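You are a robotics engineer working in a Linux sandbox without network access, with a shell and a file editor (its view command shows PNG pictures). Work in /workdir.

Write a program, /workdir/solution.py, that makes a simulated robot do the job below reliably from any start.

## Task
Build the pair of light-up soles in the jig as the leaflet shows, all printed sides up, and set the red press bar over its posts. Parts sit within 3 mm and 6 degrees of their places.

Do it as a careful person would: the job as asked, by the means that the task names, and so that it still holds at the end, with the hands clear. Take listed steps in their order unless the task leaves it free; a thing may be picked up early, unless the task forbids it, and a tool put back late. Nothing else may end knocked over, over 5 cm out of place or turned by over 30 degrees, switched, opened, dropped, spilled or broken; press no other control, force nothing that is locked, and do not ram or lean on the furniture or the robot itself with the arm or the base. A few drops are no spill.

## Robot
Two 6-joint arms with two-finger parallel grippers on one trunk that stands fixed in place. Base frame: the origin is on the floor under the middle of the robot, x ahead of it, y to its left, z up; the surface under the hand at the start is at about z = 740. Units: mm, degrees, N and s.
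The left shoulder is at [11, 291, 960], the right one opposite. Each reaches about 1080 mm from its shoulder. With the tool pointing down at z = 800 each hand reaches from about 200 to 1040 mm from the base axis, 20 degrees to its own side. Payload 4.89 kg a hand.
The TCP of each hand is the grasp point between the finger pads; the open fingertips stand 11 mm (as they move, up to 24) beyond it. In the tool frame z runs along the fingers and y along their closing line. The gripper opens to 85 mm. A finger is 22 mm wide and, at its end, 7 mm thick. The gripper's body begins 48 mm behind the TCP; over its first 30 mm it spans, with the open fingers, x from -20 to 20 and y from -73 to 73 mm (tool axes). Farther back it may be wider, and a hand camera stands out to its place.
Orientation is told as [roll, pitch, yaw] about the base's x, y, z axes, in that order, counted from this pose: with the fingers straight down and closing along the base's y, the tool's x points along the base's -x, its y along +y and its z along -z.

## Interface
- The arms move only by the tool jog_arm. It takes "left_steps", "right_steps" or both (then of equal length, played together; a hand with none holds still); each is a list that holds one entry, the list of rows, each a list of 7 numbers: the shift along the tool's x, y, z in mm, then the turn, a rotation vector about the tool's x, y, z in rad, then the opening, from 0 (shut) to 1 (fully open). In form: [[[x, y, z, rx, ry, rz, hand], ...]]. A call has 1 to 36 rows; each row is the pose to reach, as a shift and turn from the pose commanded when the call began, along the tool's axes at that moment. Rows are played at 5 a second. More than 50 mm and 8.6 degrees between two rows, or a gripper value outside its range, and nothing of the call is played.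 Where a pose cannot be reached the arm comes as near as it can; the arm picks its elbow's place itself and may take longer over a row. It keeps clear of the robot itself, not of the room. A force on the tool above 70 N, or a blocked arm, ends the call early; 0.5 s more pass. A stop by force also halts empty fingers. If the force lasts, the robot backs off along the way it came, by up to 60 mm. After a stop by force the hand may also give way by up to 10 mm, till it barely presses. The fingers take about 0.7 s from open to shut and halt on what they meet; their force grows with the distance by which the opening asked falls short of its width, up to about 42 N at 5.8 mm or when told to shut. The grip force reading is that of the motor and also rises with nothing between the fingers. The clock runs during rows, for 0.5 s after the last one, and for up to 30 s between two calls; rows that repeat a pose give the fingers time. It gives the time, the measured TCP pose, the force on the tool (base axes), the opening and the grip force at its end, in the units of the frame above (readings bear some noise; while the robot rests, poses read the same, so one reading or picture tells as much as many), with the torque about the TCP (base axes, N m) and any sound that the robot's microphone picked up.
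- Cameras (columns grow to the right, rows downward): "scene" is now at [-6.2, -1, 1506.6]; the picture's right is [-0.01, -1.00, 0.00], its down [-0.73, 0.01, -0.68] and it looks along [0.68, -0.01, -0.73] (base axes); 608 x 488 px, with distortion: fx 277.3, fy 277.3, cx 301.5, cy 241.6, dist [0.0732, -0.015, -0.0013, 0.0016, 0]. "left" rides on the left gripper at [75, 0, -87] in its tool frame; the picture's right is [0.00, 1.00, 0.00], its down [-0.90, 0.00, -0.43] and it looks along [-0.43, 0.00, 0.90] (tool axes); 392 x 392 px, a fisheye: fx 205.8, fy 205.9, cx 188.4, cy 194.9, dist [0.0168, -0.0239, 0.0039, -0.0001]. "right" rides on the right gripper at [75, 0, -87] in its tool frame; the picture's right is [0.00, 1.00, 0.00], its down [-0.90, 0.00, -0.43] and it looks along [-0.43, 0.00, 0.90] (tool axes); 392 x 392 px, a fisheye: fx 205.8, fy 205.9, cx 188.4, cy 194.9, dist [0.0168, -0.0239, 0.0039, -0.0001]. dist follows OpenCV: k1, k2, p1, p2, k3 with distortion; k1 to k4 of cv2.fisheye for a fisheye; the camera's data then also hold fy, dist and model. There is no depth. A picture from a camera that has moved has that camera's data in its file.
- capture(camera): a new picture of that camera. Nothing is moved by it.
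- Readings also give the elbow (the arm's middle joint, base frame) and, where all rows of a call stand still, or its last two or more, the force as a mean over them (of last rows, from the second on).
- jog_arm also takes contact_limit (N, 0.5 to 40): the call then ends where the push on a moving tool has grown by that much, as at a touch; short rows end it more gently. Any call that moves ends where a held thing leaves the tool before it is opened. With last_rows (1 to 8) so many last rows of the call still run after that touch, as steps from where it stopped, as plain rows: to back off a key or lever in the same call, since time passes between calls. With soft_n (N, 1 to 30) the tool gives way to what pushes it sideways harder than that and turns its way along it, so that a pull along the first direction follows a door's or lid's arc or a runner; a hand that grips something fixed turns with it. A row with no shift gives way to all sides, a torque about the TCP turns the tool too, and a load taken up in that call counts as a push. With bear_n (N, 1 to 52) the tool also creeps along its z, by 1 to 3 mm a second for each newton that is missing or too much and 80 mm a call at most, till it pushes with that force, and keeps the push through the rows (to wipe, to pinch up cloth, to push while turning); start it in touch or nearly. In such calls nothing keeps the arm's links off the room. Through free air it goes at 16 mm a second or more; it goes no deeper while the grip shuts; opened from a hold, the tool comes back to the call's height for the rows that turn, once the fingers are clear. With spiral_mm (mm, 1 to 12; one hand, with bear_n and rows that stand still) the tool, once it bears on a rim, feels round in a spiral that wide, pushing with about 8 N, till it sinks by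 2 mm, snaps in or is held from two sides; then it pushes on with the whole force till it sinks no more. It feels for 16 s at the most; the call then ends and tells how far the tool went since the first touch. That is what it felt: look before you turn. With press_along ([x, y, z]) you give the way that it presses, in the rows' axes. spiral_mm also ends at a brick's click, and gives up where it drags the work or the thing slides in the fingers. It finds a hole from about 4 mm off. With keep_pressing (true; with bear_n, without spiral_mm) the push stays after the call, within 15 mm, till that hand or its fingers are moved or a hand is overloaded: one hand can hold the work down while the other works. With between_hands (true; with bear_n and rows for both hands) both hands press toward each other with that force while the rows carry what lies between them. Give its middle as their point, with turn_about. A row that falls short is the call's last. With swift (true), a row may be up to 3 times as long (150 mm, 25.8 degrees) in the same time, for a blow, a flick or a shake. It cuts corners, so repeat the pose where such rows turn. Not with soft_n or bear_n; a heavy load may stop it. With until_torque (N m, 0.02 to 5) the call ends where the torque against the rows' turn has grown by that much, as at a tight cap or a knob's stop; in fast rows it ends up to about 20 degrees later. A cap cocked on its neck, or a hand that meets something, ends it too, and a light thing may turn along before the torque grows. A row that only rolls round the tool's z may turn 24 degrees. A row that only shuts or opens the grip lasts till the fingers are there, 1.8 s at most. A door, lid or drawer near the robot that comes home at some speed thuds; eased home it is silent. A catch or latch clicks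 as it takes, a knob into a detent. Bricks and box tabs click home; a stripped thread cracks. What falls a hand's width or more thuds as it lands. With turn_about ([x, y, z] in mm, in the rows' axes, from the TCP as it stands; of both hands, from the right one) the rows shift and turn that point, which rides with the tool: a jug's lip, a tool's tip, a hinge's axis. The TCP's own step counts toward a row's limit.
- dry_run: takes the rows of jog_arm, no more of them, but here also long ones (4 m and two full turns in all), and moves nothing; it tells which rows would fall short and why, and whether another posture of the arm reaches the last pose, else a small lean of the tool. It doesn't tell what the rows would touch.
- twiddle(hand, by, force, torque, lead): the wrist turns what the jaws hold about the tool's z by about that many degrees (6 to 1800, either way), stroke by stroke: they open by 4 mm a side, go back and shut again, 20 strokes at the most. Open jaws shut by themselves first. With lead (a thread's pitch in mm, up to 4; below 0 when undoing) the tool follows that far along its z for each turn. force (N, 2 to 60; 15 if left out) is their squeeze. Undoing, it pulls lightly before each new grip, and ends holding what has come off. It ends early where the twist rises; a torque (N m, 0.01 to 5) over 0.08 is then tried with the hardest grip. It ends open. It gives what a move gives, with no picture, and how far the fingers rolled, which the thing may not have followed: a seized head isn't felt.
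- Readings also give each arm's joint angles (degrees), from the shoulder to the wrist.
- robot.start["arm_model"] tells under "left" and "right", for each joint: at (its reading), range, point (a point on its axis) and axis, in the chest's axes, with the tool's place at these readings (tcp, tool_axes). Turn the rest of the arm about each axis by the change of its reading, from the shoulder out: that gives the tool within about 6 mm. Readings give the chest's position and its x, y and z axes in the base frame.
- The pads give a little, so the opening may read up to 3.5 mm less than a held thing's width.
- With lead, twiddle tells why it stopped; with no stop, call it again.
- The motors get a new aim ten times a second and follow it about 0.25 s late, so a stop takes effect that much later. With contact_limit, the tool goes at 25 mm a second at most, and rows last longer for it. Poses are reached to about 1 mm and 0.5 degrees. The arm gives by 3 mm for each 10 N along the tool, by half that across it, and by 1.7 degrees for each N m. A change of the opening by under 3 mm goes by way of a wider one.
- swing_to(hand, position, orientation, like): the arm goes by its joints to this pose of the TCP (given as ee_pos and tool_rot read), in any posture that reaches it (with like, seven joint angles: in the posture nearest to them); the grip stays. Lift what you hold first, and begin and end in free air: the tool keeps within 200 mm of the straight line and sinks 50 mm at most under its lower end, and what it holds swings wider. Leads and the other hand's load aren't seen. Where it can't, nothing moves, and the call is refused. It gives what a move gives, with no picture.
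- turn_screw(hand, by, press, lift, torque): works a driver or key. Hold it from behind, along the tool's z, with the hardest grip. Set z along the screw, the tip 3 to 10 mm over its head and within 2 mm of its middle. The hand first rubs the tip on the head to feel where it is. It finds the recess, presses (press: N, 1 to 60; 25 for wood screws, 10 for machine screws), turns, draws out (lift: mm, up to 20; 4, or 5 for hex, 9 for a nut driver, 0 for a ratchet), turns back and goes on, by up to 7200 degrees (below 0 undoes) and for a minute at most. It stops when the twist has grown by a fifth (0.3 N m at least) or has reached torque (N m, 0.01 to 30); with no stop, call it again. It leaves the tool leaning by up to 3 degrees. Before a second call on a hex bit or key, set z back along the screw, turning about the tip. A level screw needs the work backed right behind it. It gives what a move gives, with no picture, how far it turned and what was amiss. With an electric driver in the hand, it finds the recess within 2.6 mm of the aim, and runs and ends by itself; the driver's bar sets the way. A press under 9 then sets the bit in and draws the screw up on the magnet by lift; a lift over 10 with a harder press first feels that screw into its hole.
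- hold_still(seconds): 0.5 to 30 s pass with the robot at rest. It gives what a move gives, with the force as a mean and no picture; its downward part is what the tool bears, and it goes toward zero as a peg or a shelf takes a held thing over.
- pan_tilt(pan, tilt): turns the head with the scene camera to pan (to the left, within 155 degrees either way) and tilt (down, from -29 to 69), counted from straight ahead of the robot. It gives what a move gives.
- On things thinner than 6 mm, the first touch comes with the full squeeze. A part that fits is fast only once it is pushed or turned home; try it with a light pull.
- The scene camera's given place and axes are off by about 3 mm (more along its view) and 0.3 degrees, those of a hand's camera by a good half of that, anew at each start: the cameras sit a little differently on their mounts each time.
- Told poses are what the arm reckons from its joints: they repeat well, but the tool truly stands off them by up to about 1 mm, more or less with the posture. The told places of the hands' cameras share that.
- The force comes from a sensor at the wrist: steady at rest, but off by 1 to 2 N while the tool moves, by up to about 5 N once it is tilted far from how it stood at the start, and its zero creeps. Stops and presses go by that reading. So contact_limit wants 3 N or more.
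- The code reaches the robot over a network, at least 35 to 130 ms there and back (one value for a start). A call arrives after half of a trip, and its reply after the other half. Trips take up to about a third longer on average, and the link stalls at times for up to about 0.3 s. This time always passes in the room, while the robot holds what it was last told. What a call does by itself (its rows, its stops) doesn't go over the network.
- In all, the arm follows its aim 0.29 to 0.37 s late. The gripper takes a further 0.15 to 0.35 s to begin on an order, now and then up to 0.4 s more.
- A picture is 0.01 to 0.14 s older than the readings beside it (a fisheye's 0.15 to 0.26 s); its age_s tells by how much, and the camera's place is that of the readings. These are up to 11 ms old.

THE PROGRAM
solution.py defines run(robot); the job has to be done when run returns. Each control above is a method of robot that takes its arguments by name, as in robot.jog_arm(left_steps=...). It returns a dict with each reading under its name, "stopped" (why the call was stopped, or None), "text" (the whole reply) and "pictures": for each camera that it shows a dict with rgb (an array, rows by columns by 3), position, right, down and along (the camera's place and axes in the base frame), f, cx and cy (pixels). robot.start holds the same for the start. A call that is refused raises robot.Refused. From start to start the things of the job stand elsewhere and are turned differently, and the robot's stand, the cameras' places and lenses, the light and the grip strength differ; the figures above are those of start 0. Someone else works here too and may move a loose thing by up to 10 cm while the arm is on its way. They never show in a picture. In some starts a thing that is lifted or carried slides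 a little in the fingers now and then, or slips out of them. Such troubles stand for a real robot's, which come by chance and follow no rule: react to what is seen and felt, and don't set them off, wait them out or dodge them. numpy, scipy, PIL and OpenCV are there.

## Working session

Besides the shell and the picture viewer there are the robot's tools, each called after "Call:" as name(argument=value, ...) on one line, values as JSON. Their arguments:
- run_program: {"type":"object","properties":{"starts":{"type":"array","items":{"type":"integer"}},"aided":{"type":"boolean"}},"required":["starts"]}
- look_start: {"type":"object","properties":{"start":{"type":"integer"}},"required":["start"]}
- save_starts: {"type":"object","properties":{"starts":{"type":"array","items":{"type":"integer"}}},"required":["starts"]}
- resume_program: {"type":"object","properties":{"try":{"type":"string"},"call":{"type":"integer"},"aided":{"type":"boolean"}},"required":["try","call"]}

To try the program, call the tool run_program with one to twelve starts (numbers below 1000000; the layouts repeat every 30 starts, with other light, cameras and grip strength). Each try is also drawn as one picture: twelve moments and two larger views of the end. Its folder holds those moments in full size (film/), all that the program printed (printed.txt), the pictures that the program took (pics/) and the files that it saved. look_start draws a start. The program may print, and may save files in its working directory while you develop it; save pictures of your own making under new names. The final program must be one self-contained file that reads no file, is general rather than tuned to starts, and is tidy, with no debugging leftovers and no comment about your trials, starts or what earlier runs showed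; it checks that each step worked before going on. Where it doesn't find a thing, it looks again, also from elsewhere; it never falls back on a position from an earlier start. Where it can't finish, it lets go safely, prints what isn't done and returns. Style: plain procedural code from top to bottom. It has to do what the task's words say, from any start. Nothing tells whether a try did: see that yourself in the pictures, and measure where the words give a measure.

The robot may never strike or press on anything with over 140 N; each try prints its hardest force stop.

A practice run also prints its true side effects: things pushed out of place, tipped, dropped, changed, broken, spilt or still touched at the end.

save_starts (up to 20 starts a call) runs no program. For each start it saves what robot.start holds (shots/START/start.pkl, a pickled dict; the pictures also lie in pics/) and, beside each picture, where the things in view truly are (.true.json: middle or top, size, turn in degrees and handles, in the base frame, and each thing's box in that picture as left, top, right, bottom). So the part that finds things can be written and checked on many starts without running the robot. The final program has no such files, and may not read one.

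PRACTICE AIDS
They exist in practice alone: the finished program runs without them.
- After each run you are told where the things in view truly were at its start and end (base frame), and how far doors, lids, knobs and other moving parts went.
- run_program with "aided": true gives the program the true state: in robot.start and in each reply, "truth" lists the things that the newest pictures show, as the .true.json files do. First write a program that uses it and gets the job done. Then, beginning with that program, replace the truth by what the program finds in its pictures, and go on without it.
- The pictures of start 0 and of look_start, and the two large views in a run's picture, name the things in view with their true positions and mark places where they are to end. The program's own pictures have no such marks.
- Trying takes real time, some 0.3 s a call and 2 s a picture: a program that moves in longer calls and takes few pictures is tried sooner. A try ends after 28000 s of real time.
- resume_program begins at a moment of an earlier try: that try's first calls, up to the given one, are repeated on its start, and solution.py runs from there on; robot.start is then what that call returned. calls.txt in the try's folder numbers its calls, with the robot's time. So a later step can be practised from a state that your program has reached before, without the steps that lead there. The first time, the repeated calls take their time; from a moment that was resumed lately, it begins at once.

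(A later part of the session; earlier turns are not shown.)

```bash
cd /workdir; ls; cat build.sh; wc -l src/*; cat src/a_shapes.py src/b_sight.py
```

```text
X.pkl
build.sh
camlib.py
core.py
lib0.py
modelfit.py
mont.py
per.py
pics
runs
shots
show.py
solution.py
src
start0
t_scene.py
truth.py
v
#!/bin/bash
# build.sh dev|final
cd /workdir
cat src/a_shapes.py src/b_sight.py src/c_arms.py src/d_find.py src/e_work.py > core.py
if [ "$1" = dev ]; then (cat core.py; echo "EXTRA_LOG = ($2)"; cat src/z_dev.py) > solution.py; else cp core.py solution.py; fi
python3 -c "import ast,sys; ast.parse(open('/workdir/solution.py').read())" && echo built
  192 src/a_shapes.py
  221 src/b_sight.py
  153 src/c_arms.py
  144 src/d_find.py
  361 src/e_work.py
   64 src/z_dev.py
 1135 total
"""Build the pair of light-up soles in the jig and set the press bar over its posts.

The head camera finds the things roughly. The hand cameras measure them by fitting their known
outlines to the edges in the pictures: before each grasp, in the fingers, and in their seats.

A pose is [x, y, z, yaw, pitch, roll] in mm and degrees. A part's frame lies in the middle of its
underside, x along its length (to the toe). A hand's frame lies in the TCP, z up along the fingers,
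y along their closing line, with the camera on the -x side.
"""
import itertools

import cv2
import numpy as np
from scipy.interpolate import CubicSpline
from scipy.ndimage import gaussian_filter1d
from scipy.spatial.transform import Rotation

# ---------------------------------------------------------------- the things

TABLE = 740.0
SIDES = {'left': 1, 'right': -1}
STEPS = ['outsole', 'light module', 'arch support', 'toe cushion', 'midsole', 'insole', 'press bar']
SOLES = ('outsole', 'midsole', 'insole')
HEIGHT = {'outsole': 19.0, 'light module': 11.8, 'arch support': 12.0, 'toe cushion': 12.0,
          'midsole': 7.0, 'insole': 4.5, 'press bar': 24.0, 'jig': 13.0, 'leaflet': 0.0}
# Outline of the left insole; the other layers and the jig's cavities follow it at a distance.
SOLE = np.array([
    (80.2, -2.0), (77.6, 10.3), (70.7, 20.7), (60.2, 27.4), (47.9, 31.1), (35.0, 32.6), (19.9, 31.4),
    (4.9, 29.1), (-10.0, 26.9), (-25.0, 25.7), (-40.0, 25.4), (-55.0, 25.5), (-65.9, 23.6),
    (-74.2, 18.7), (-79.1, 10.2), (-80.2, 0.0), (-79.4, -10.3), (-74.8, -19.2), (-66.1, -24.2),
    (-55.0, -25.9), (-40.0, -25.2), (-25.0, -24.4), (-10.0, -24.9), (5.1, -27.5), (20.0, -30.7),
    (35.0, -32.5), (48.0, -32.2), (60.2, -29.6), (70.9, -24.0), (78.1, -14.6)])
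# Inserts: half length, half width and corner radius, and the middle of the pocket in a left sole.
INSERTS = {'light module': (13.9, 10.9, 3.3), 'arch support': (17.8, 7.9, 7.9),
           'toe cushion': (16.9, 16.9, 16.9)}
POCKETS = {'light module': (-53.7, -0.6), 'arch support': (-10.9, -0.6), 'toe cushion': (39.9, -0.6)}
POCKET_FLOOR, OUTSOLE_FLOOR = 4.0, 9.0
CAVITY_Y, CAVITY_FLOOR = 52.5, 8.0
POST_X, POST_Y, POST_TOP = -45.0, 112.0, 57.0
REST_TOP = 16.0
LEAFLET_HALF, LEAFLET_TOP, LEAFLET_SLOPE = 210.0, 265.0, 0.5


def frame(x, y, z, yaw=0.0, pitch=0.0, roll=0.0):
    """The 4 x 4 matrix of a pose."""
    matrix = np.eye(4)
    matrix[:3, :3] = Rotation.from_euler('ZYX', [yaw, pitch, roll], degrees=True).as_matrix()
    matrix[:3, 3] = x, y, z
    return matrix


def numbers(matrix):
    """The pose of a 4 x 4 matrix."""
    return np.r_[matrix[:3, 3], Rotation.from_matrix(matrix[:3, :3]).as_euler('ZYX', degrees=True)]


def within(outer, inner):
    """The pose `inner`, given in the frame of `outer`, in the frame that `outer` is given in."""
    return numbers(frame(*outer) @ frame(*inner))


def relative(outer, pose):
    """The pose in the frame of `outer`."""
    return numbers(np.linalg.inv(frame(*outer)) @ frame(*pose))


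def carry(pose, points):
    """Points given in the frame of the pose, in the frame that the pose is given in."""
    matrix = frame(*pose)
    return np.asarray(points, float) @ matrix[:3, :3].T + matrix[:3, 3]


def wrap(angle, period=360.0):
    return (angle + period / 2) % period - period / 2


def at_height(points, z):
    return np.c_[points, np.broadcast_to(z, len(points))]


def sole_outline(side='left', grow=0.0, y=0.0):
    """Points and outward normals round a sole."""
    closed = np.vstack([SOLE, SOLE[:1]])
    along = np.r_[0, np.cumsum(np.linalg.norm(np.diff(closed, axis=0), axis=1))]
    curve = CubicSpline(along, closed, bc_type='periodic')
    stations = np.linspace(0, along[-1], 130, endpoint=False)
    normals = curve(stations, 1)[:, ::-1] * [1, -1]
    normals /= np.linalg.norm(normals, axis=1)[:, None]
    mirror = [1, SIDES[side]]
    return (curve(stations) + grow * normals + [0, y]) * mirror, normals * mirror


def box_outline(half_x, half_y, radius, middle=(0, 0), grow=0.0, spacing=2.0):
    """Points and outward normals round a box with rounded corners."""
    corners = np.array([(1, 1), (-1, 1), (-1, -1), (1, -1)]) * [half_x - radius, half_y - radius]
    points, normals = [], []
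    for k in range(4):
        arc = np.radians(90 * k + np.linspace(0, 90, 2 + int(1.6 * (radius + grow) / spacing)))
        run = corners[(k + 1) % 4] - corners[k]
        shares = np.linspace(0, 1, 2 + int(np.linalg.norm(run) / spacing))[1:-1]
        angles = np.r_[arc, np.full(len(shares), arc[-1])]
        outward = np.c_[np.cos(angles), np.sin(angles)]
        points.append(corners[k] + np.outer(np.r_[0 * arc, shares], run) + (radius + grow) * outward)
        normals.append(outward)
    return np.vstack(points) + middle, np.vstack(normals)


def pocket_outline(insert, side='left', grow=0.0):
    return box_outline(*INSERTS[insert], np.multiply(POCKETS[insert], [1, SIDES[side]]), grow)


def footprint(kind, side='left', grow=0.0):
    """Points and outward normals round a part."""
    if kind in SOLES:
        return sole_outline(side, grow + (3.9 if kind == 'outsole' else 0.0))
    if kind == 'press bar':
        return box_outline(125.7, 14.0, 0.5, grow=grow, spacing=3.0)
    return box_outline(*INSERTS[kind], grow=grow, spacing=1.5)


# Mixes of red, green and blue that fall off across an edge, from a thing to what surrounds it.
BRIGHTER, ANY_CHANGE = (0.33, 0.33, 0.33), (0.0, 0.0, 0.0)
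TINT = {'light module': (-0.5, 1.0, -0.5), 'arch support': (-0.2, -0.3, -0.5),
        'toe cushion': (0.5, 0.0, -0.5), 'insole': (0.5, -1.0, 0.5), 'press bar': (0.7, -0.7, 0.0)}


def edge_model(kind, side='left', filled=()):
    """The edges of a thing, a row for each point: x, y, the normal, the height of the edge where
    the wall under it faces the camera and where it does not (nan: unused), and the colour mix."""
    rows = []

    def add(outline, facing, averted, mix, hole=False):
        points, normals = outline
        rest = np.tile([facing, averted, *mix], (len(points), 1))
        rows.append(np.c_[points, -normals if hole else normals, rest])

    top = HEIGHT[kind]
    if kind == 'jig':
        for cavity in SIDES:
            add(sole_outline(cavity, 4.74, CAVITY_Y), CAVITY_FLOOR, top, np.negative(BRIGHTER), hole=True)
        add(box_outline(99.8, 129.6, 8.0, spacing=8.0), np.nan, top, (0.7, 0.0, -0.7))
    elif kind == 'outsole':
        add(footprint(kind, side), np.nan, top, BRIGHTER)
        add(sole_outline(side, 0.6), top, top, BRIGHTER, hole=True)
        for insert in INSERTS:
            if insert not in filled:
                add(pocket_outline(insert, side, 0.25), np.nan, OUTSOLE_FLOOR, BRIGHTER, hole=True)
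                add(pocket_outline(insert, side, 0.25), POCKET_FLOOR, np.nan, (-0.5, 1.0, -0.5), hole=True)
    elif kind == 'midsole':
        add(footprint(kind, side), np.nan, top, ANY_CHANGE)
        for insert in INSERTS:
            add(pocket_outline(insert, side, 0.85), np.nan, top, ANY_CHANGE, hole=True)
    elif kind == 'insole':
        add(footprint(kind, side, 0.13), top, top, TINT[kind])
    elif kind == 'press bar':
        add(footprint(kind), 8.0, top, TINT[kind])
        for y in (-POST_Y, POST_Y):
            add(box_outline(5.5, 5.5, 5.5, (y, 0), spacing=1.5), top, top, TINT[kind], hole=True)
    else:
        add(footprint(kind), 0.0, top, TINT[kind])
    return np.vstack(rows)


def pattern(kind):
    """A thing from above, as patches: colour, weight, outlines of the patch, outlines cut from it."""
    if kind == 'leaflet':
        def strip(x0, x1, y0, y1):
            return np.array([(x0, y0), (x1, y0), (x1, y1), (x0, y1)], float)
        half = LEAFLET_HALF
        sheet = [strip(0, 40, -half, half)]
        return [('pale', 0.4, sheet, []), ('table', -0.6, sheet, []),
                ('table', 0.3, [strip(-25, 0, -half, half)], []),
                ('table', 0.3, [strip(0, 40, half + 5, half + 45), strip(0, 40, -half - 45, -half - 5)], [])]
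    if kind == 'jig':
        plate = [box_outline(100, 130, 8)[0]]
        cavities = [sole_outline(side, 4.0, CAVITY_Y)[0] for side in SIDES]
        return [('dark', 0.6, plate, cavities), ('pale', 0.4, cavities, []), ('dark', -0.4, cavities, []),
                ('dark', -0.3, [box_outline(100, 130, 8, grow=15)[0]], plate)]
    body = [footprint(kind)[0]]
    ring = [footprint(kind, grow=12.0)[0]], [footprint(kind, grow=3.0)[0]]
    pockets = [pocket_outline(insert)[0] for insert in INSERTS]
    if kind == 'outsole':
        return [('pale', 0.6, body, pockets), ('purple', 0.4, pockets, []), ('pale', -0.2, pockets, []),
                ('purple', -0.4, body, pockets), ('pale', -0.4, *ring)]
    if kind == 'midsole':
        return [('pale', 1.0, body, pockets), ('pale', -0.7, pockets, []), ('purple', -0.7, pockets, []),
                ('pale', -0.4, *ring)]
    colour = {'light module': 'green', 'arch support': 'black', 'toe cushion': 'orange',
              'insole': 'purple', 'press bar': 'red'}[kind]
    return [(colour, 1.0, body, []), (colour, -1.0, *ring)]


# ---------------------------------------------------------------- pictures

TABLE_COLOUR = np.array([95.0, 120.0, 152.0])
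# How far the fingertips stand beyond the TCP, by opening.
TIP_REACH = ([0, 9, 21, 34.5, 47, 59, 72.4, 85.2], [23.6, 23.9, 23.7, 22.8, 21.0, 18.6, 15.1, 10.5])
# The turn after which a thing looks the same, and the turn between two trials of its pattern.
SYMMETRY = {'light module': 180, 'arch support': 180, 'toe cushion': 15, 'press bar': 180}
TRIAL_TURN = {'light module': 15, 'arch support': 15, 'toe cushion': 15, 'press bar': 3, 'leaflet': 2, 'jig': 3}


def tip_reach(gap):
    return float(np.interp(gap, *TIP_REACH))


def project(view, points):
    """Pixels of points in the base frame."""
    camera, k = view['camera'], view['dist']
    x, y, z = np.moveaxis((points - camera[:3, 3]) @ camera[:3, :3], -1, 0)
    if view['model'] == 'fisheye':
        radius = np.maximum(np.hypot(x, y), 1e-9)
        angle = np.arctan2(radius, z)
        bent = np.minimum(angle, 1.4) ** 2
        scale = angle * (1 + bent * (k[0] + bent * (k[1] + bent * (k[2] + bent * k[3])))) / radius
        u, v = x * scale, y * scale
    else:
        x, y = x / np.maximum(z, 1.0), y / np.maximum(z, 1.0)
        r2 = np.minimum(x * x + y * y, 3.0)
        scale = 1 + r2 * (k[0] + r2 * (k[1] + r2 * k[4]))
        u = x * scale + 2 * k[2] * x * y + k[3] * (r2 + 2 * x * x)
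        v = y * scale + 2 * k[3] * x * y + k[2] * (r2 + 2 * y * y)
    return np.stack([view['f'] * u + view['cx'], view['fy'] * v + view['cy']], -1)


def sample(image, pixels, method=cv2.INTER_LINEAR):
    pixels = np.clip(pixels, -1e3, 1e4).astype(np.float32)
    return cv2.remap(image, pixels[..., 0], pixels[..., 1], method)


def cover(view, mask, points):
    """Clear the mask where the hull of the points shows."""
    pixels = np.clip(project(view, points), -2e3, 2e3)
    cv2.fillConvexPoly(mask, cv2.convexHull(np.round(pixels).astype(np.int32)), 0)


def gripper_blocks(gap):
    """Clouds of points, in the hand's frame, whose hulls hold the gripper."""
    tip, half = -tip_reach(gap), gap / 2
    boxes = [((-38, 38), (-42, 42), (48, 90))]
    for s in (1, -1):
        boxes += [((-11.5, 11.5), (s * (half - 0.5), s * (half + 8.5)), (tip - 0.5, tip + 40)),
                  ((-20, 20), (s * (half - 4), s * (half + 34)), (tip + 36, tip + 62)),
                  ((-20, 20), (s * 5, s * (half + 20)), (tip + 50, 70))]
    return [np.array(list(itertools.product(*(np.linspace(*span, 4) for span in box)))) for box in boxes]


def log_colour(image):
    """Redness, blueness and brightness on a log scale."""
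    red, green, blue = np.moveaxis(np.log(np.maximum(image, 0) + 4.0), -1, 0)
    return red - green, blue - green, (red + green + blue) / 3


def make_view(picture, mount=np.zeros(6), hand_pose=None, gap=85.0, leaflet=None):
    """A picture with its colours set by the table's, the camera's place corrected by `mount`, and a
    mask of the pixels that show neither the gripper nor the leaflet's print."""
    view = {key: picture[key] for key in ('f', 'fy', 'cx', 'cy', 'dist', 'model')}
    view['told'] = np.eye(4)
    view['told'][:3, :3] = Rotation.from_matrix(
        np.array([picture['right'], picture['down'], picture['along']], float).T).as_matrix()
    view['told'][:3, 3] = picture['position']
    view['camera'] = view['told'] @ frame(*mount)
    image = np.asarray(picture['rgb'], np.float32)
    redness, blueness, brightness = log_colour(cv2.GaussianBlur(image, (0, 0), 1.0))
    table = (blueness - redness > 0.3) & (blueness > 0.1) & (brightness > 3.8)
    if table.sum() > 1000:
        image = image * (TABLE_COLOUR / np.median(image[table], axis=0)).astype(np.float32)
    view['image'] = image
    clear = np.ones(image.shape[:2], np.uint8)
    if hand_pose is not None:
        rows, columns = np.indices(clear.shape)
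        lens = np.hypot(columns - view['cx'], rows - view['cy']) > 1.03 * view['f']
        clear[lens] = 0
        for block in gripper_blocks(gap):
            cover(view, clear, carry(hand_pose, block))
    if leaflet is not None:
        for y in np.linspace(-LEAFLET_HALF, LEAFLET_HALF, 7)[:-1]:
            cover(view, clear, carry(leaflet, [(z * LEAFLET_SLOPE, y + dy, z) for dy in (0, LEAFLET_HALF / 3)
                                               for z in np.linspace(8, LEAFLET_TOP, 6)]))
    view['clear'] = clear
    return view


def colour_layer(view, colour):
    """How much each pixel has the colour, from 0 to 1."""
    image = view['image'] if view['model'] != 'fisheye' else cv2.GaussianBlur(view['image'], (0, 0), 0.8)
    red, blue, bright = (a - b for a, b in zip(log_colour(image), log_colour(TABLE_COLOUR)))

    def ramp(value, low, high):
        return np.clip((value - low) / (high - low), 0, 1)

    table = ramp(np.hypot(red, blue), 0.17, 0.09)
    grey = ramp(np.hypot(red - 0.21, blue + 0.18), 0.19, 0.11)
    layer = {
        'table': lambda: table,
        'pale': lambda: grey * ramp(bright, -0.45, -0.2),
        'dark': lambda: grey * ramp(bright, 0.1, -0.15),
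        'black': lambda: ramp(bright, -0.4, -0.7) * ramp(red - blue, 0.03, 0.15) * ramp(red - blue, 0.75, 0.55)
        * ramp(red, -0.05, 0.05),
        'purple': lambda: ramp(red + blue, 0.2, 0.4) * ramp(blue, -0.08, 0.04),
        'green': lambda: ramp(-red - blue, 0.15, 0.4) * ramp(red, 0.2, 0.1),
        'orange': lambda: ramp(blue, -0.6, -0.85) * ramp(red, 0.55, 0.68) * ramp(bright, -0.7, -0.45),
        'red': lambda: ramp(red, 0.7, 1.0) * ramp(blue, -0.75, -0.55),
    }[colour]()
    return (layer * view['clear']).astype(np.float32)


def ground_grid(low, high, z, cell):
    """Points of a level grid, x along the rows."""
    x, y = np.meshgrid(np.arange(low[0], high[0], cell), np.arange(low[1], high[1], cell), indexing='ij')
    return np.stack([x, y, np.full_like(x, z)], -1)


def pattern_kernel(patches, yaw, cell):
    """The patches turned by yaw and drawn as one weighted kernel for each colour."""
    size = int(max(np.linalg.norm(o, axis=1).max() for patch in patches for o in patch[2]) / cell) + 1
    turn = frame(0, 0, 0, yaw)[:2, :2].T
    kernels = {}
    for colour, weight, outlines, cuts in patches:
        fine = np.zeros((3 * (2 * size + 1),) * 2, np.uint8)
        for shapes, value in ((outlines, 255), (cuts, 0)):
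            for outline in shapes:
                pixels = (outline @ turn / cell + size)[:, ::-1] * 3 + 1
                cv2.fillPoly(fine, [np.round(pixels).astype(np.int32)], value)
        patch = cv2.resize(fine, (2 * size + 1,) * 2, interpolation=cv2.INTER_AREA).astype(np.float32)
        kernels[colour] = kernels.get(colour, 0) + patch * (weight / patch.sum())
    return kernels


def detect(view, kind, low, high, cell, base=0.0, count=5):
    """The best matches of a thing's pattern between two corners on the table, for a thing that
    stands `base` above it: (score, pose), the best first. A perfect match scores about 1."""
    patches = pattern(kind)
    margin = max(np.linalg.norm(o, axis=1).max() for patch in patches for o in patch[2])
    grid = ground_grid(np.subtract(low, margin), np.add(high, margin), TABLE + base + 0.7 * HEIGHT[kind], cell)
    pixels = project(view, grid)
    maps = {colour: sample(colour_layer(view, colour), pixels) for colour in {patch[0] for patch in patches}}
    step = TRIAL_TURN.get(kind, 6)
    yaws = np.arange(-44, 45, step) if kind in ('jig', 'leaflet') else np.arange(0, SYMMETRY.get(kind, 360), step)
    scores = np.array([sum(cv2.filter2D(maps[colour], -1, kernel, borderType=cv2.BORDER_CONSTANT)
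                           for colour, kernel in pattern_kernel(patches, yaw, cell).items()) for yaw in yaws])
    best = np.where(((grid[..., :2] >= low) & (grid[..., :2] <= high)).all(-1), scores.max(0), -1.0)
    matches = []
    for _ in range(count):
        i, j = np.unravel_index(best.argmax(), best.shape)
        pose = np.array([*grid[i, j, :2], TABLE + base, wrap(yaws[scores[:, i, j].argmax()]), 0, 0])
        matches.append((float(best[i, j]), pose))
        best[np.linalg.norm(grid[..., :2] - pose[:2], axis=-1) < max(26.0, 0.6 * margin)] = -1.0
    return matches


def trace_edges(view, model, pose, reach):
    """Search `reach` pixels across each edge point in sight for the edge in the picture. Gives the
    points, the pixels found, the directions of search, and which searches found an edge."""
    eye = relative(pose, view['camera'][:3, 3])[:2]
    facing = ((eye - model[:, :2]) * model[:, 2:4]).sum(1) > 0
    points = at_height(model[:, :2], np.where(facing, model[:, 4], model[:, 5]))
    model, points = model[np.isfinite(points[:, 2])], points[np.isfinite(points[:, 2])]
    pixels = project(view, carry(pose, points))
    outward = project(view, carry(pose, points + at_height(0.1 * model[:, 2:4], 0))) - pixels
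    along = project(view, carry(pose, points + at_height(0.1 * model[:, [3, 2]] * [1, -1], 0))) - pixels
    across = along[:, ::-1] * [1, -1] / np.maximum(np.linalg.norm(along, axis=1), 1e-9)[:, None]
    across *= np.where((across * outward).sum(1) < 0, -1, 1)[:, None]
    offsets = np.arange(-reach - 1.5, reach + 1.6, 0.5)
    lines = pixels[:, None] + offsets[:, None] * across[:, None]
    in_sight = sample(view['clear'], lines, cv2.INTER_NEAREST).all(1)
    fall = -2 * gaussian_filter1d(sample(view['image'], lines, cv2.INTER_CUBIC), 1.0, axis=1, order=1)
    mix = model[:, 6:]
    strength = np.where(mix.any(1)[:, None], (fall * mix[:, None]).sum(2), np.linalg.norm(fall, axis=2) / 1.7)
    before, middle, after = strength[:, 2:-4], strength[:, 3:-3], strength[:, 4:-2]
    peaks = np.where((middle > before) & (middle >= after) & (middle > 2.5), middle, 0.0)
    pick = np.arange(len(peaks)), (peaks * np.exp(-0.5 * (offsets[3:-3] / reach) ** 2)).argmax(1)
    curve = np.minimum(before[pick] - 2 * middle[pick] + after[pick], -1e-6)
    shift = offsets[3:-3][pick[1]] + np.clip(0.25 * (before[pick] - after[pick]) / curve, -0.5, 0.5)
    found = pixels + shift[:, None] * across
    return points[in_sight], found[in_sight], across[in_sight], peaks[pick][in_sight] > 0


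def fit(views, model, guess, spread, mount_spread=None, reaches=(6, 4, 2.5, 1.5, 1.5)):
    """Fit a thing's pose to the edges in the views; `spread` tells how far each of its numbers may be
    from the guess. With `mount_spread` the camera's mount is fitted too, and its six numbers follow
    the pose's. Also gives the quality: the share of the edges in sight that lie where they should."""
    start, spread = np.array(guess, float), np.array(spread, float)
    if mount_spread is not None:
        start, spread = np.r_[start, np.zeros(6)], np.r_[spread, mount_spread]

    def placed(values):
        if mount_spread is None:
            return views
        return [dict(view, camera=view['told'] @ frame(*values[6:])) for view in views]

    def misses(values, traces):
        return np.concatenate([((project(view, carry(values[:6], points)) - found) * across).sum(1)
                               for view, (points, found, across, _) in zip(placed(values), traces)])

    values = start.copy()
    for reach in reaches:
        traces = [trace_edges(view, model, values[:6], reach) for view in placed(values)]
        hit = np.concatenate([trace[3] for trace in traces])
        if hit.sum() < 12:
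            return values, 0.0
        miss = misses(values, traces)
        slopes = np.array([misses(values + 0.01 * unit, traces) - miss for unit in np.eye(len(values))]).T / 0.01
        trust = 10.0 * min(1.0, 40.0 * len(views) / hit.sum())
        change = np.zeros(len(values))
        for scale in np.geomspace(reach / 2, max(0.35, reach / 6), 6):
            weights = trust * hit / (1 + ((miss + slopes @ change) / scale) ** 2)
            change = -np.linalg.solve(slopes.T @ (weights[:, None] * slopes) + np.diag(spread ** -2.0),
                                      slopes.T @ (weights * miss) + (values - start) / spread ** 2)
        values = values + change
    return values, float(np.mean(hit * np.exp(-0.5 * (misses(values, traces) / 0.45) ** 2)))
```

```bash
cd /workdir; cat src/c_arms.py src/d_find.py
```

```text
# ---------------------------------------------------------------- arms

TOOL = np.diag([-1.0, 1.0, -1.0, 1.0])  # the tool's axes in the hand's frame
FULL_OPENING = 85.0
TRAVEL = TABLE + 105.0  # the TCP's height at which fingers and load clear the posts
PARKED = {'left': np.array([430.0, 560, 1020, 0, 0, 0]), 'right': np.array([430.0, -560, 1020, 0, 0, 0])}
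CAMERA_OFFSET = 75.0
# The arm: TCP to wrist along the tool, the wrist's step forward and sideways, the wrist's turn.
TOOL_LENGTH, WRIST_STEP, WRIST_SIDE, WRIST_TURN = 242.0, 100.0, 134.0, 171.0
# Shoulder to wrist: as far as fine work goes, and as far as the arm is ever stretched.
EASY_STRETCH, FULL_STRETCH = 803.0, 812.0
# Balls round the open gripper, its camera and the wrist: x, y, z in the hand's frame and radius.
HAND_BALLS = np.array([(0, 45, -10, 16), (0, -45, -10, 16), (0, 52, 45, 26), (0, -52, 45, 26), (0, 0, 90, 46),
                       (-75, 0, 90, 32), (0, 0, 170, 50), (0, 0, 245, 62)], float)


def lifted(pose, z):
    """The pose at another height."""
    return np.r_[pose[:2], z, pose[3:]]


def tcp(rig, hand):
    """The hand's measured pose, its yaw counted on past half a turn like that of the aim."""
    roll, pitch, yaw = rig['reading'][hand + '_tool_rot']
    near = rig['aim'][hand][3] if hand in rig['aim'] else 0.0
    return np.array([*rig['reading'][hand + '_ee_pos'], near + wrap(yaw - near), pitch, roll])


def gap(rig, hand):
    return rig['reading'][hand + '_finger_gap']


def posture(rig, hand, pose):
    """How far the arm is stretched at the pose, and the angle of its last joint."""
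    axes = frame(*pose)[:3, :3]
    wrist = pose[:3] + TOOL_LENGTH * axes[:, 2] - rig['shoulders'][hand]
    heading = np.arctan2(wrist[1], wrist[0]) + SIDES[hand] * np.arcsin(
        min(1.0, WRIST_SIDE / np.hypot(wrist[0], wrist[1])))
    step = np.cross([-np.sin(heading), np.cos(heading), 0], axes[:, 2])
    step /= np.linalg.norm(step)
    wrist -= WRIST_STEP * step
    turn = np.degrees(np.arctan2(np.cross(step, axes[:, 0]) @ axes[:, 2], step @ axes[:, 0]))
    turn += 360 * np.round((pose[3] - np.degrees(heading) - turn) / 360)
    return np.hypot(wrist[:2] @ [np.cos(heading), np.sin(heading)], wrist[2]), turn


def unwound(rig, hand, pose):
    """The pose with its yaw counted so that the last joint is within half a turn."""
    return pose - [0, 0, 0, 360 * np.round(posture(rig, hand, pose)[1] / 360), 0, 0]


def leaflet_room(rig, pose, load=0.0):
    """The distance from the leaflet of the hand and of a load that reaches so far along its x."""
    if rig['leaflet'] is None:
        return np.inf
    balls = np.vstack([HAND_BALLS, [(x, 0, -25, 20 if load else 0) for x in (-load, load)]])
    x, y, z = carry(relative(rig['leaflet'], pose), balls[:, :3]).T
    in_front = (z * LEAFLET_SLOPE - x) / np.hypot(1, LEAFLET_SLOPE)
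    return (np.max([in_front, np.abs(y) - LEAFLET_HALF, z - LEAFLET_TOP], axis=0) - balls[:, 3]).min()


def feasible(rig, hand, pose, stretch=EASY_STRETCH, load=0.0, room=10.0):
    """Whether the arm reaches the pose with the hand clear of the leaflet."""
    length, turn = posture(rig, hand, pose)
    return length <= stretch and abs(wrap(turn)) <= WRIST_TURN and leaflet_room(rig, pose, load) >= room


def drawn_in(rig, hand, pose, distance):
    """The pose shifted toward the robot."""
    inward = rig['shoulders'][hand][:2] - pose[:2]
    return pose + np.r_[distance * inward / np.linalg.norm(inward), 0, 0, 0, 0]


def move(rig, hand, *poses, opening=None, step=45.0, rest=0, **options):
    """Go through the poses on straight lines, then stay for `rest` rows. False if the arm stopped
    or fell short on the way."""
    if opening is not None:
        rig['opening'][hand] = float(np.clip(opening, 0, FULL_OPENING))
    path, last = [], rig['aim'][hand]
    for pose in poses:
        rows = max(np.linalg.norm((pose - last)[:3]) / step, np.linalg.norm((pose - last)[3:]) / 8.0)
        path += list(np.linspace(last, pose, int(np.ceil(rows)) + 1)[1:])
        last = pose
    path += [last] * max(rest, 0 if path else 1)
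    while path:
        turns = np.cumsum(np.linalg.norm(np.diff([rig['aim'][hand], *path], axis=0)[:, 3:], axis=1))
        count = min(36, int((turns < 170).sum()))
        from_tool = np.linalg.inv(frame(*rig['aim'][hand]) @ TOOL)
        rows = []
        for pose in path[:count]:
            change = from_tool @ frame(*pose) @ TOOL
            rows.append([*change[:3, 3].tolist(), *Rotation.from_matrix(change[:3, :3]).as_rotvec().tolist(),
                         rig['opening'][hand] / FULL_OPENING])
        reading = rig['reading'] = rig['robot'].jog_arm(**{hand + '_steps': [rows]}, **options)
        rig['aim'][hand], path = path[count - 1], path[count:]
        if reading['stopped'] or 'out of reach' in reading['text']:
            rig['aim'][hand] = tcp(rig, hand)
            return False
    return True


def travel(rig, hand, goal, load=0.0, **options):
    """Go up to the travelling height, over to the goal round the leaflet, and down to it."""
    goal = unwound(rig, hand, goal)
    start, end = (lifted(pose, max(pose[2], TRAVEL)) for pose in (rig['aim'][hand], goal))
    detours = sorted(itertools.product((0, 60, 130, 220), repeat=2), key=sum)
    for back_start, back_end in detours:
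        route = [start, drawn_in(rig, hand, start, back_start), drawn_in(rig, hand, end, back_end), end]
        if all(posture(rig, hand, pose)[0] <= FULL_STRETCH + 1 and leaflet_room(rig, pose, load) >= 5
               for pose in np.linspace(route[1], route[2], 12)):
            break
    return move(rig, hand, *route, goal, **options)


def park(rig, hand):
    if np.linalg.norm(rig['aim'][hand][:3] - PARKED[hand][:3]) > 20:
        move(rig, hand, lifted(rig['aim'][hand], max(rig['aim'][hand][2], TRAVEL)))
        travel(rig, hand, PARKED[hand], opening=FULL_OPENING)


def make_room_for(rig, hand):
    park(rig, 'right' if hand == 'left' else 'left')


def touch_down(rig, hand, pose, force=4.0, step=4.0):
    """Go to the pose gently, or until the hand meets something. True if it met nothing."""
    return move(rig, hand, pose, step=step, contact_limit=force)


def set_opening(rig, hand, opening):
    move(rig, hand, opening=opening, rest=5)


def look(rig, hand):
    """A view from the hand's camera."""
    picture = rig['robot'].capture(camera=hand)['pictures'][hand]
    return make_view(picture, rig['mount'][hand], tcp(rig, hand), gap(rig, hand), rig['leaflet'])


def look_down_on(rig, hand, point, z=TRAVEL):
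    """A view from straight above a point, or from as near to that as the hand can get."""
    make_room_for(rig, hand)
    outward = np.subtract(point[:2], rig['shoulders'][hand][:2])
    yaw = 0.5 * np.degrees(np.arctan2(outward[1], outward[0]))
    ideal = within([point[0], point[1], z, yaw], [CAMERA_OFFSET, 0, 0])
    for distance in range(0, 400, 10):
        pose = drawn_in(rig, hand, ideal, distance)
        if feasible(rig, hand, pose, room=20.0):
            break
    travel(rig, hand, pose, opening=FULL_OPENING, rest=3)
    return look(rig, hand)


# ---------------------------------------------------------------- finding things

WORK_LOW, WORK_HIGH = np.array([330.0, -620.0]), np.array([1110.0, 800.0])
LEAST_SCORE, LEAST_QUALITY = 0.3, 0.45
# How far the numbers of a pose may be off: for a thing on its usual support, and for one that may
# lie on anything.
LYING, ANYHOW = (8, 8, 0.7, 10, 0.3, 0.3), (8, 8, 10, 10, 8, 8)


def usual_base(kind):
    return REST_TOP if kind in ('midsole', 'insole') else 0.0


def table_outline(view):
    """The hull of the table's top in the base frame."""
    grid = ground_grid(WORK_LOW - 100, WORK_HIGH + 100, TABLE, 5.0)
    blue = (sample(colour_layer(view, 'table'), project(view, grid)) > 0.5).astype(np.uint8)
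    _, labels, stats, _ = cv2.connectedComponentsWithStats(cv2.erode(blue, np.ones((3, 3), np.uint8)))
    if len(stats) < 2:
        return cv2.convexHull(grid[..., :2].reshape(-1, 2).astype(np.float32))
    return cv2.convexHull(grid[labels == 1 + stats[1:, cv2.CC_STAT_AREA].argmax(), :2].astype(np.float32))


def on_table(rig, point, margin=0.0):
    return cv2.pointPolygonTest(rig['table'], (float(point[0]), float(point[1])), True) >= margin


def survey(rig):
    """Take the arms out of the way and a new picture of the whole table. The jig, once a hand has
    measured it, shows how far the head camera is off."""
    for hand in SIDES:
        park(rig, hand)
    picture = rig['robot'].capture(camera='scene')['pictures']['scene']
    view = make_view(picture, leaflet=rig['leaflet'])
    view['camera'][:2, 3] += rig['head_shift']
    rig.update(overview=view, spots={}, set_down=[])
    return view


def find_fixtures(rig):
    """Find the jig, the leaflet and the table with the head camera. Gives the jig's rough pose."""
    for pan, tilt in ((8, 46), (-12, 42), (28, 42)):
        for hand in SIDES:
            park(rig, hand)
        rig['reading'] = rig['robot'].pan_tilt(pan=pan, tilt=tilt)
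        rig['reading'] = rig['robot'].hold_still(seconds=0.5)
        view = survey(rig)
        jig_score, jig = detect(view, 'jig', WORK_LOW, WORK_HIGH, 4.0, count=1)[0]
        if jig_score > 0.55:
            score, leaflet = detect(view, 'leaflet', jig[:2] + [100, -400], jig[:2] + [500, 400], 5.0, count=1)[0]
            rig['table'] = table_outline(view)
            rig['leaflet'] = leaflet if score > 0.55 else None
            return jig
    return None


def calibrate(rig, hand, rough):
    """Measure the jig as this arm reckons it, and how the camera truly sits on the hand: from views
    with the wrist at three turns, and a touch that tells the height of the jig's top."""
    make_room_for(rig, hand)
    above = np.r_[rough[:2], TRAVEL + 25, rough[3], 0, 0]
    while not feasible(rig, hand, above):
        above = drawn_in(rig, hand, above, 10)
    views = []
    for turn in np.array([-85, 85, 0]) * SIDES[hand]:
        travel(rig, hand, above + [0, 0, 0, turn, 0, 0], opening=FULL_OPENING, rest=3)
        views.append(look(rig, hand))
    model = edge_model('jig')
    guess = detect(views[-1], 'jig', rough[:2] - 60, rough[:2] + 60, 2.5, count=1)[0][1]
    jig, quality = fit(views[-1:], model, guess, (8, 8, 3, 5, 0.3, 0.3), reaches=(8, 6, 4, 2.5))
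    if quality < LEAST_QUALITY:
        return False
    spots = [within(jig, [x, y, TRAVEL - TABLE]) for x, y in ((-40, 0), (-75, 0), (-5, 104 * SIDES[hand]))]
    spot = next((np.r_[s[:4], 0, 0] for s in spots if feasible(rig, hand, np.r_[s[:4], 0, 0])), None)
    if spot is None:
        return False
    top = TABLE + HEIGHT['jig'] + tip_reach(5)
    travel(rig, hand, lifted(spot, top + 12), opening=5, rest=2)
    touched = not touch_down(rig, hand, lifted(rig['aim'][hand], top - 5), force=3.0, step=2.0)
    jig[2] = tcp(rig, hand)[2] - tip_reach(5) - HEIGHT['jig']
    move(rig, hand, lifted(rig['aim'][hand], TRAVEL))
    values, quality = fit(views, model, np.r_[jig[:4], 0, 0], (8, 8, 0.02, 5, 0.1, 0.1),
                          mount_spread=(3, 3, 4, 0.4, 0.4, 0.4), reaches=(8, 6, 4, 2.5, 1.5, 1.5))
    if not touched or abs(jig[2] - TABLE) > 3 or quality < LEAST_QUALITY:
        return False
    rig['jig'][hand], rig['mount'][hand] = np.r_[values[:4], 0, 0], values[6:]
    return True


def seat_in_jig(rig, kind, side):
    """Where a part belongs, in the jig's frame. What goes into an outsole follows that outsole."""
    if kind == 'press bar':
        return np.array([POST_X, 0, CAVITY_FLOOR + OUTSOLE_FLOOR + HEIGHT['midsole'] + HEIGHT['insole'], 90, 0, 0])
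    cavity = np.array([0, SIDES[side] * CAVITY_Y, CAVITY_FLOOR, 0, 0, 0])
    if kind == 'outsole':
        return cavity
    outsole = rig['outsoles'].get(side, cavity)
    if kind in INSERTS:
        return within(outsole, [POCKETS[kind][0], POCKETS[kind][1] * SIDES[side], POCKET_FLOOR])
    return within(outsole, [0, 0, OUTSOLE_FLOOR + (HEIGHT['midsole'] if kind == 'insole' else 0)])


def seat(rig, hand, kind, side):
    return within(rig['jig'][hand], seat_in_jig(rig, kind, side))


def is_built_in(rig, kind, pose):
    """Whether a find is merely a part that is in place already."""
    layers = SOLES if kind in SOLES else (kind,)
    return any(np.linalg.norm(seat(rig, 'left', done, side)[:2] - pose[:2]) < (22 if kind in SOLES else 12)
               for done, side in rig['done'] if done in layers and STEPS.index(done) >= STEPS.index(kind))


def loose_matches(rig, view, kind, low, high, cell):
    """Matches of a part's pattern that may be loose parts of that kind, the best first."""
    return [(score, pose) for score, pose in detect(view, kind, low, high, cell, usual_base(kind), count=7)
            if score > LEAST_SCORE and on_table(rig, pose, -10) and not is_built_in(rig, kind, pose)]


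def spots(rig, kind):
    """The places in the last survey that are still to be looked at for a part of this kind."""
    if kind not in rig['spots']:
        matches = loose_matches(rig, rig['overview'], kind, WORK_LOW, WORK_HIGH, 3.0)
        rig['spots'][kind] = [pose for score, pose in matches if score > 0.6 * matches[0][0]][:4]
    return rig['spots'][kind]


def identify(rig, view, kind, near, radius=130.0):
    """Find a loose part round a point in a hand's view. Gives its side and its pose, or None."""
    sides = list(SIDES) if kind in SOLES else ['left']
    turns = {'insole': (0, 180), 'light module': (0, 45, 90, 135)}.get(kind, (0,))
    cell = 1.5 if kind in INSERTS else 2.5
    matches = loose_matches(rig, view, kind, near[:2] - radius, near[:2] + radius, cell)
    matches.sort(key=lambda match: np.linalg.norm(match[1][:2] - near[:2]) / 600 - match[0])
    for spread in (LYING, ANYHOW):
        for _, guess in matches[:3]:
            fits = [(*fit([view], edge_model(kind, side), guess + [0, 0, 0, turn, 0, 0], spread), side)
                    for side in sides for turn in turns]
            pose, quality, side = max(fits, key=lambda entry: entry[1])
            if quality > LEAST_QUALITY + 0.1:
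                return side, pose
    return None
```

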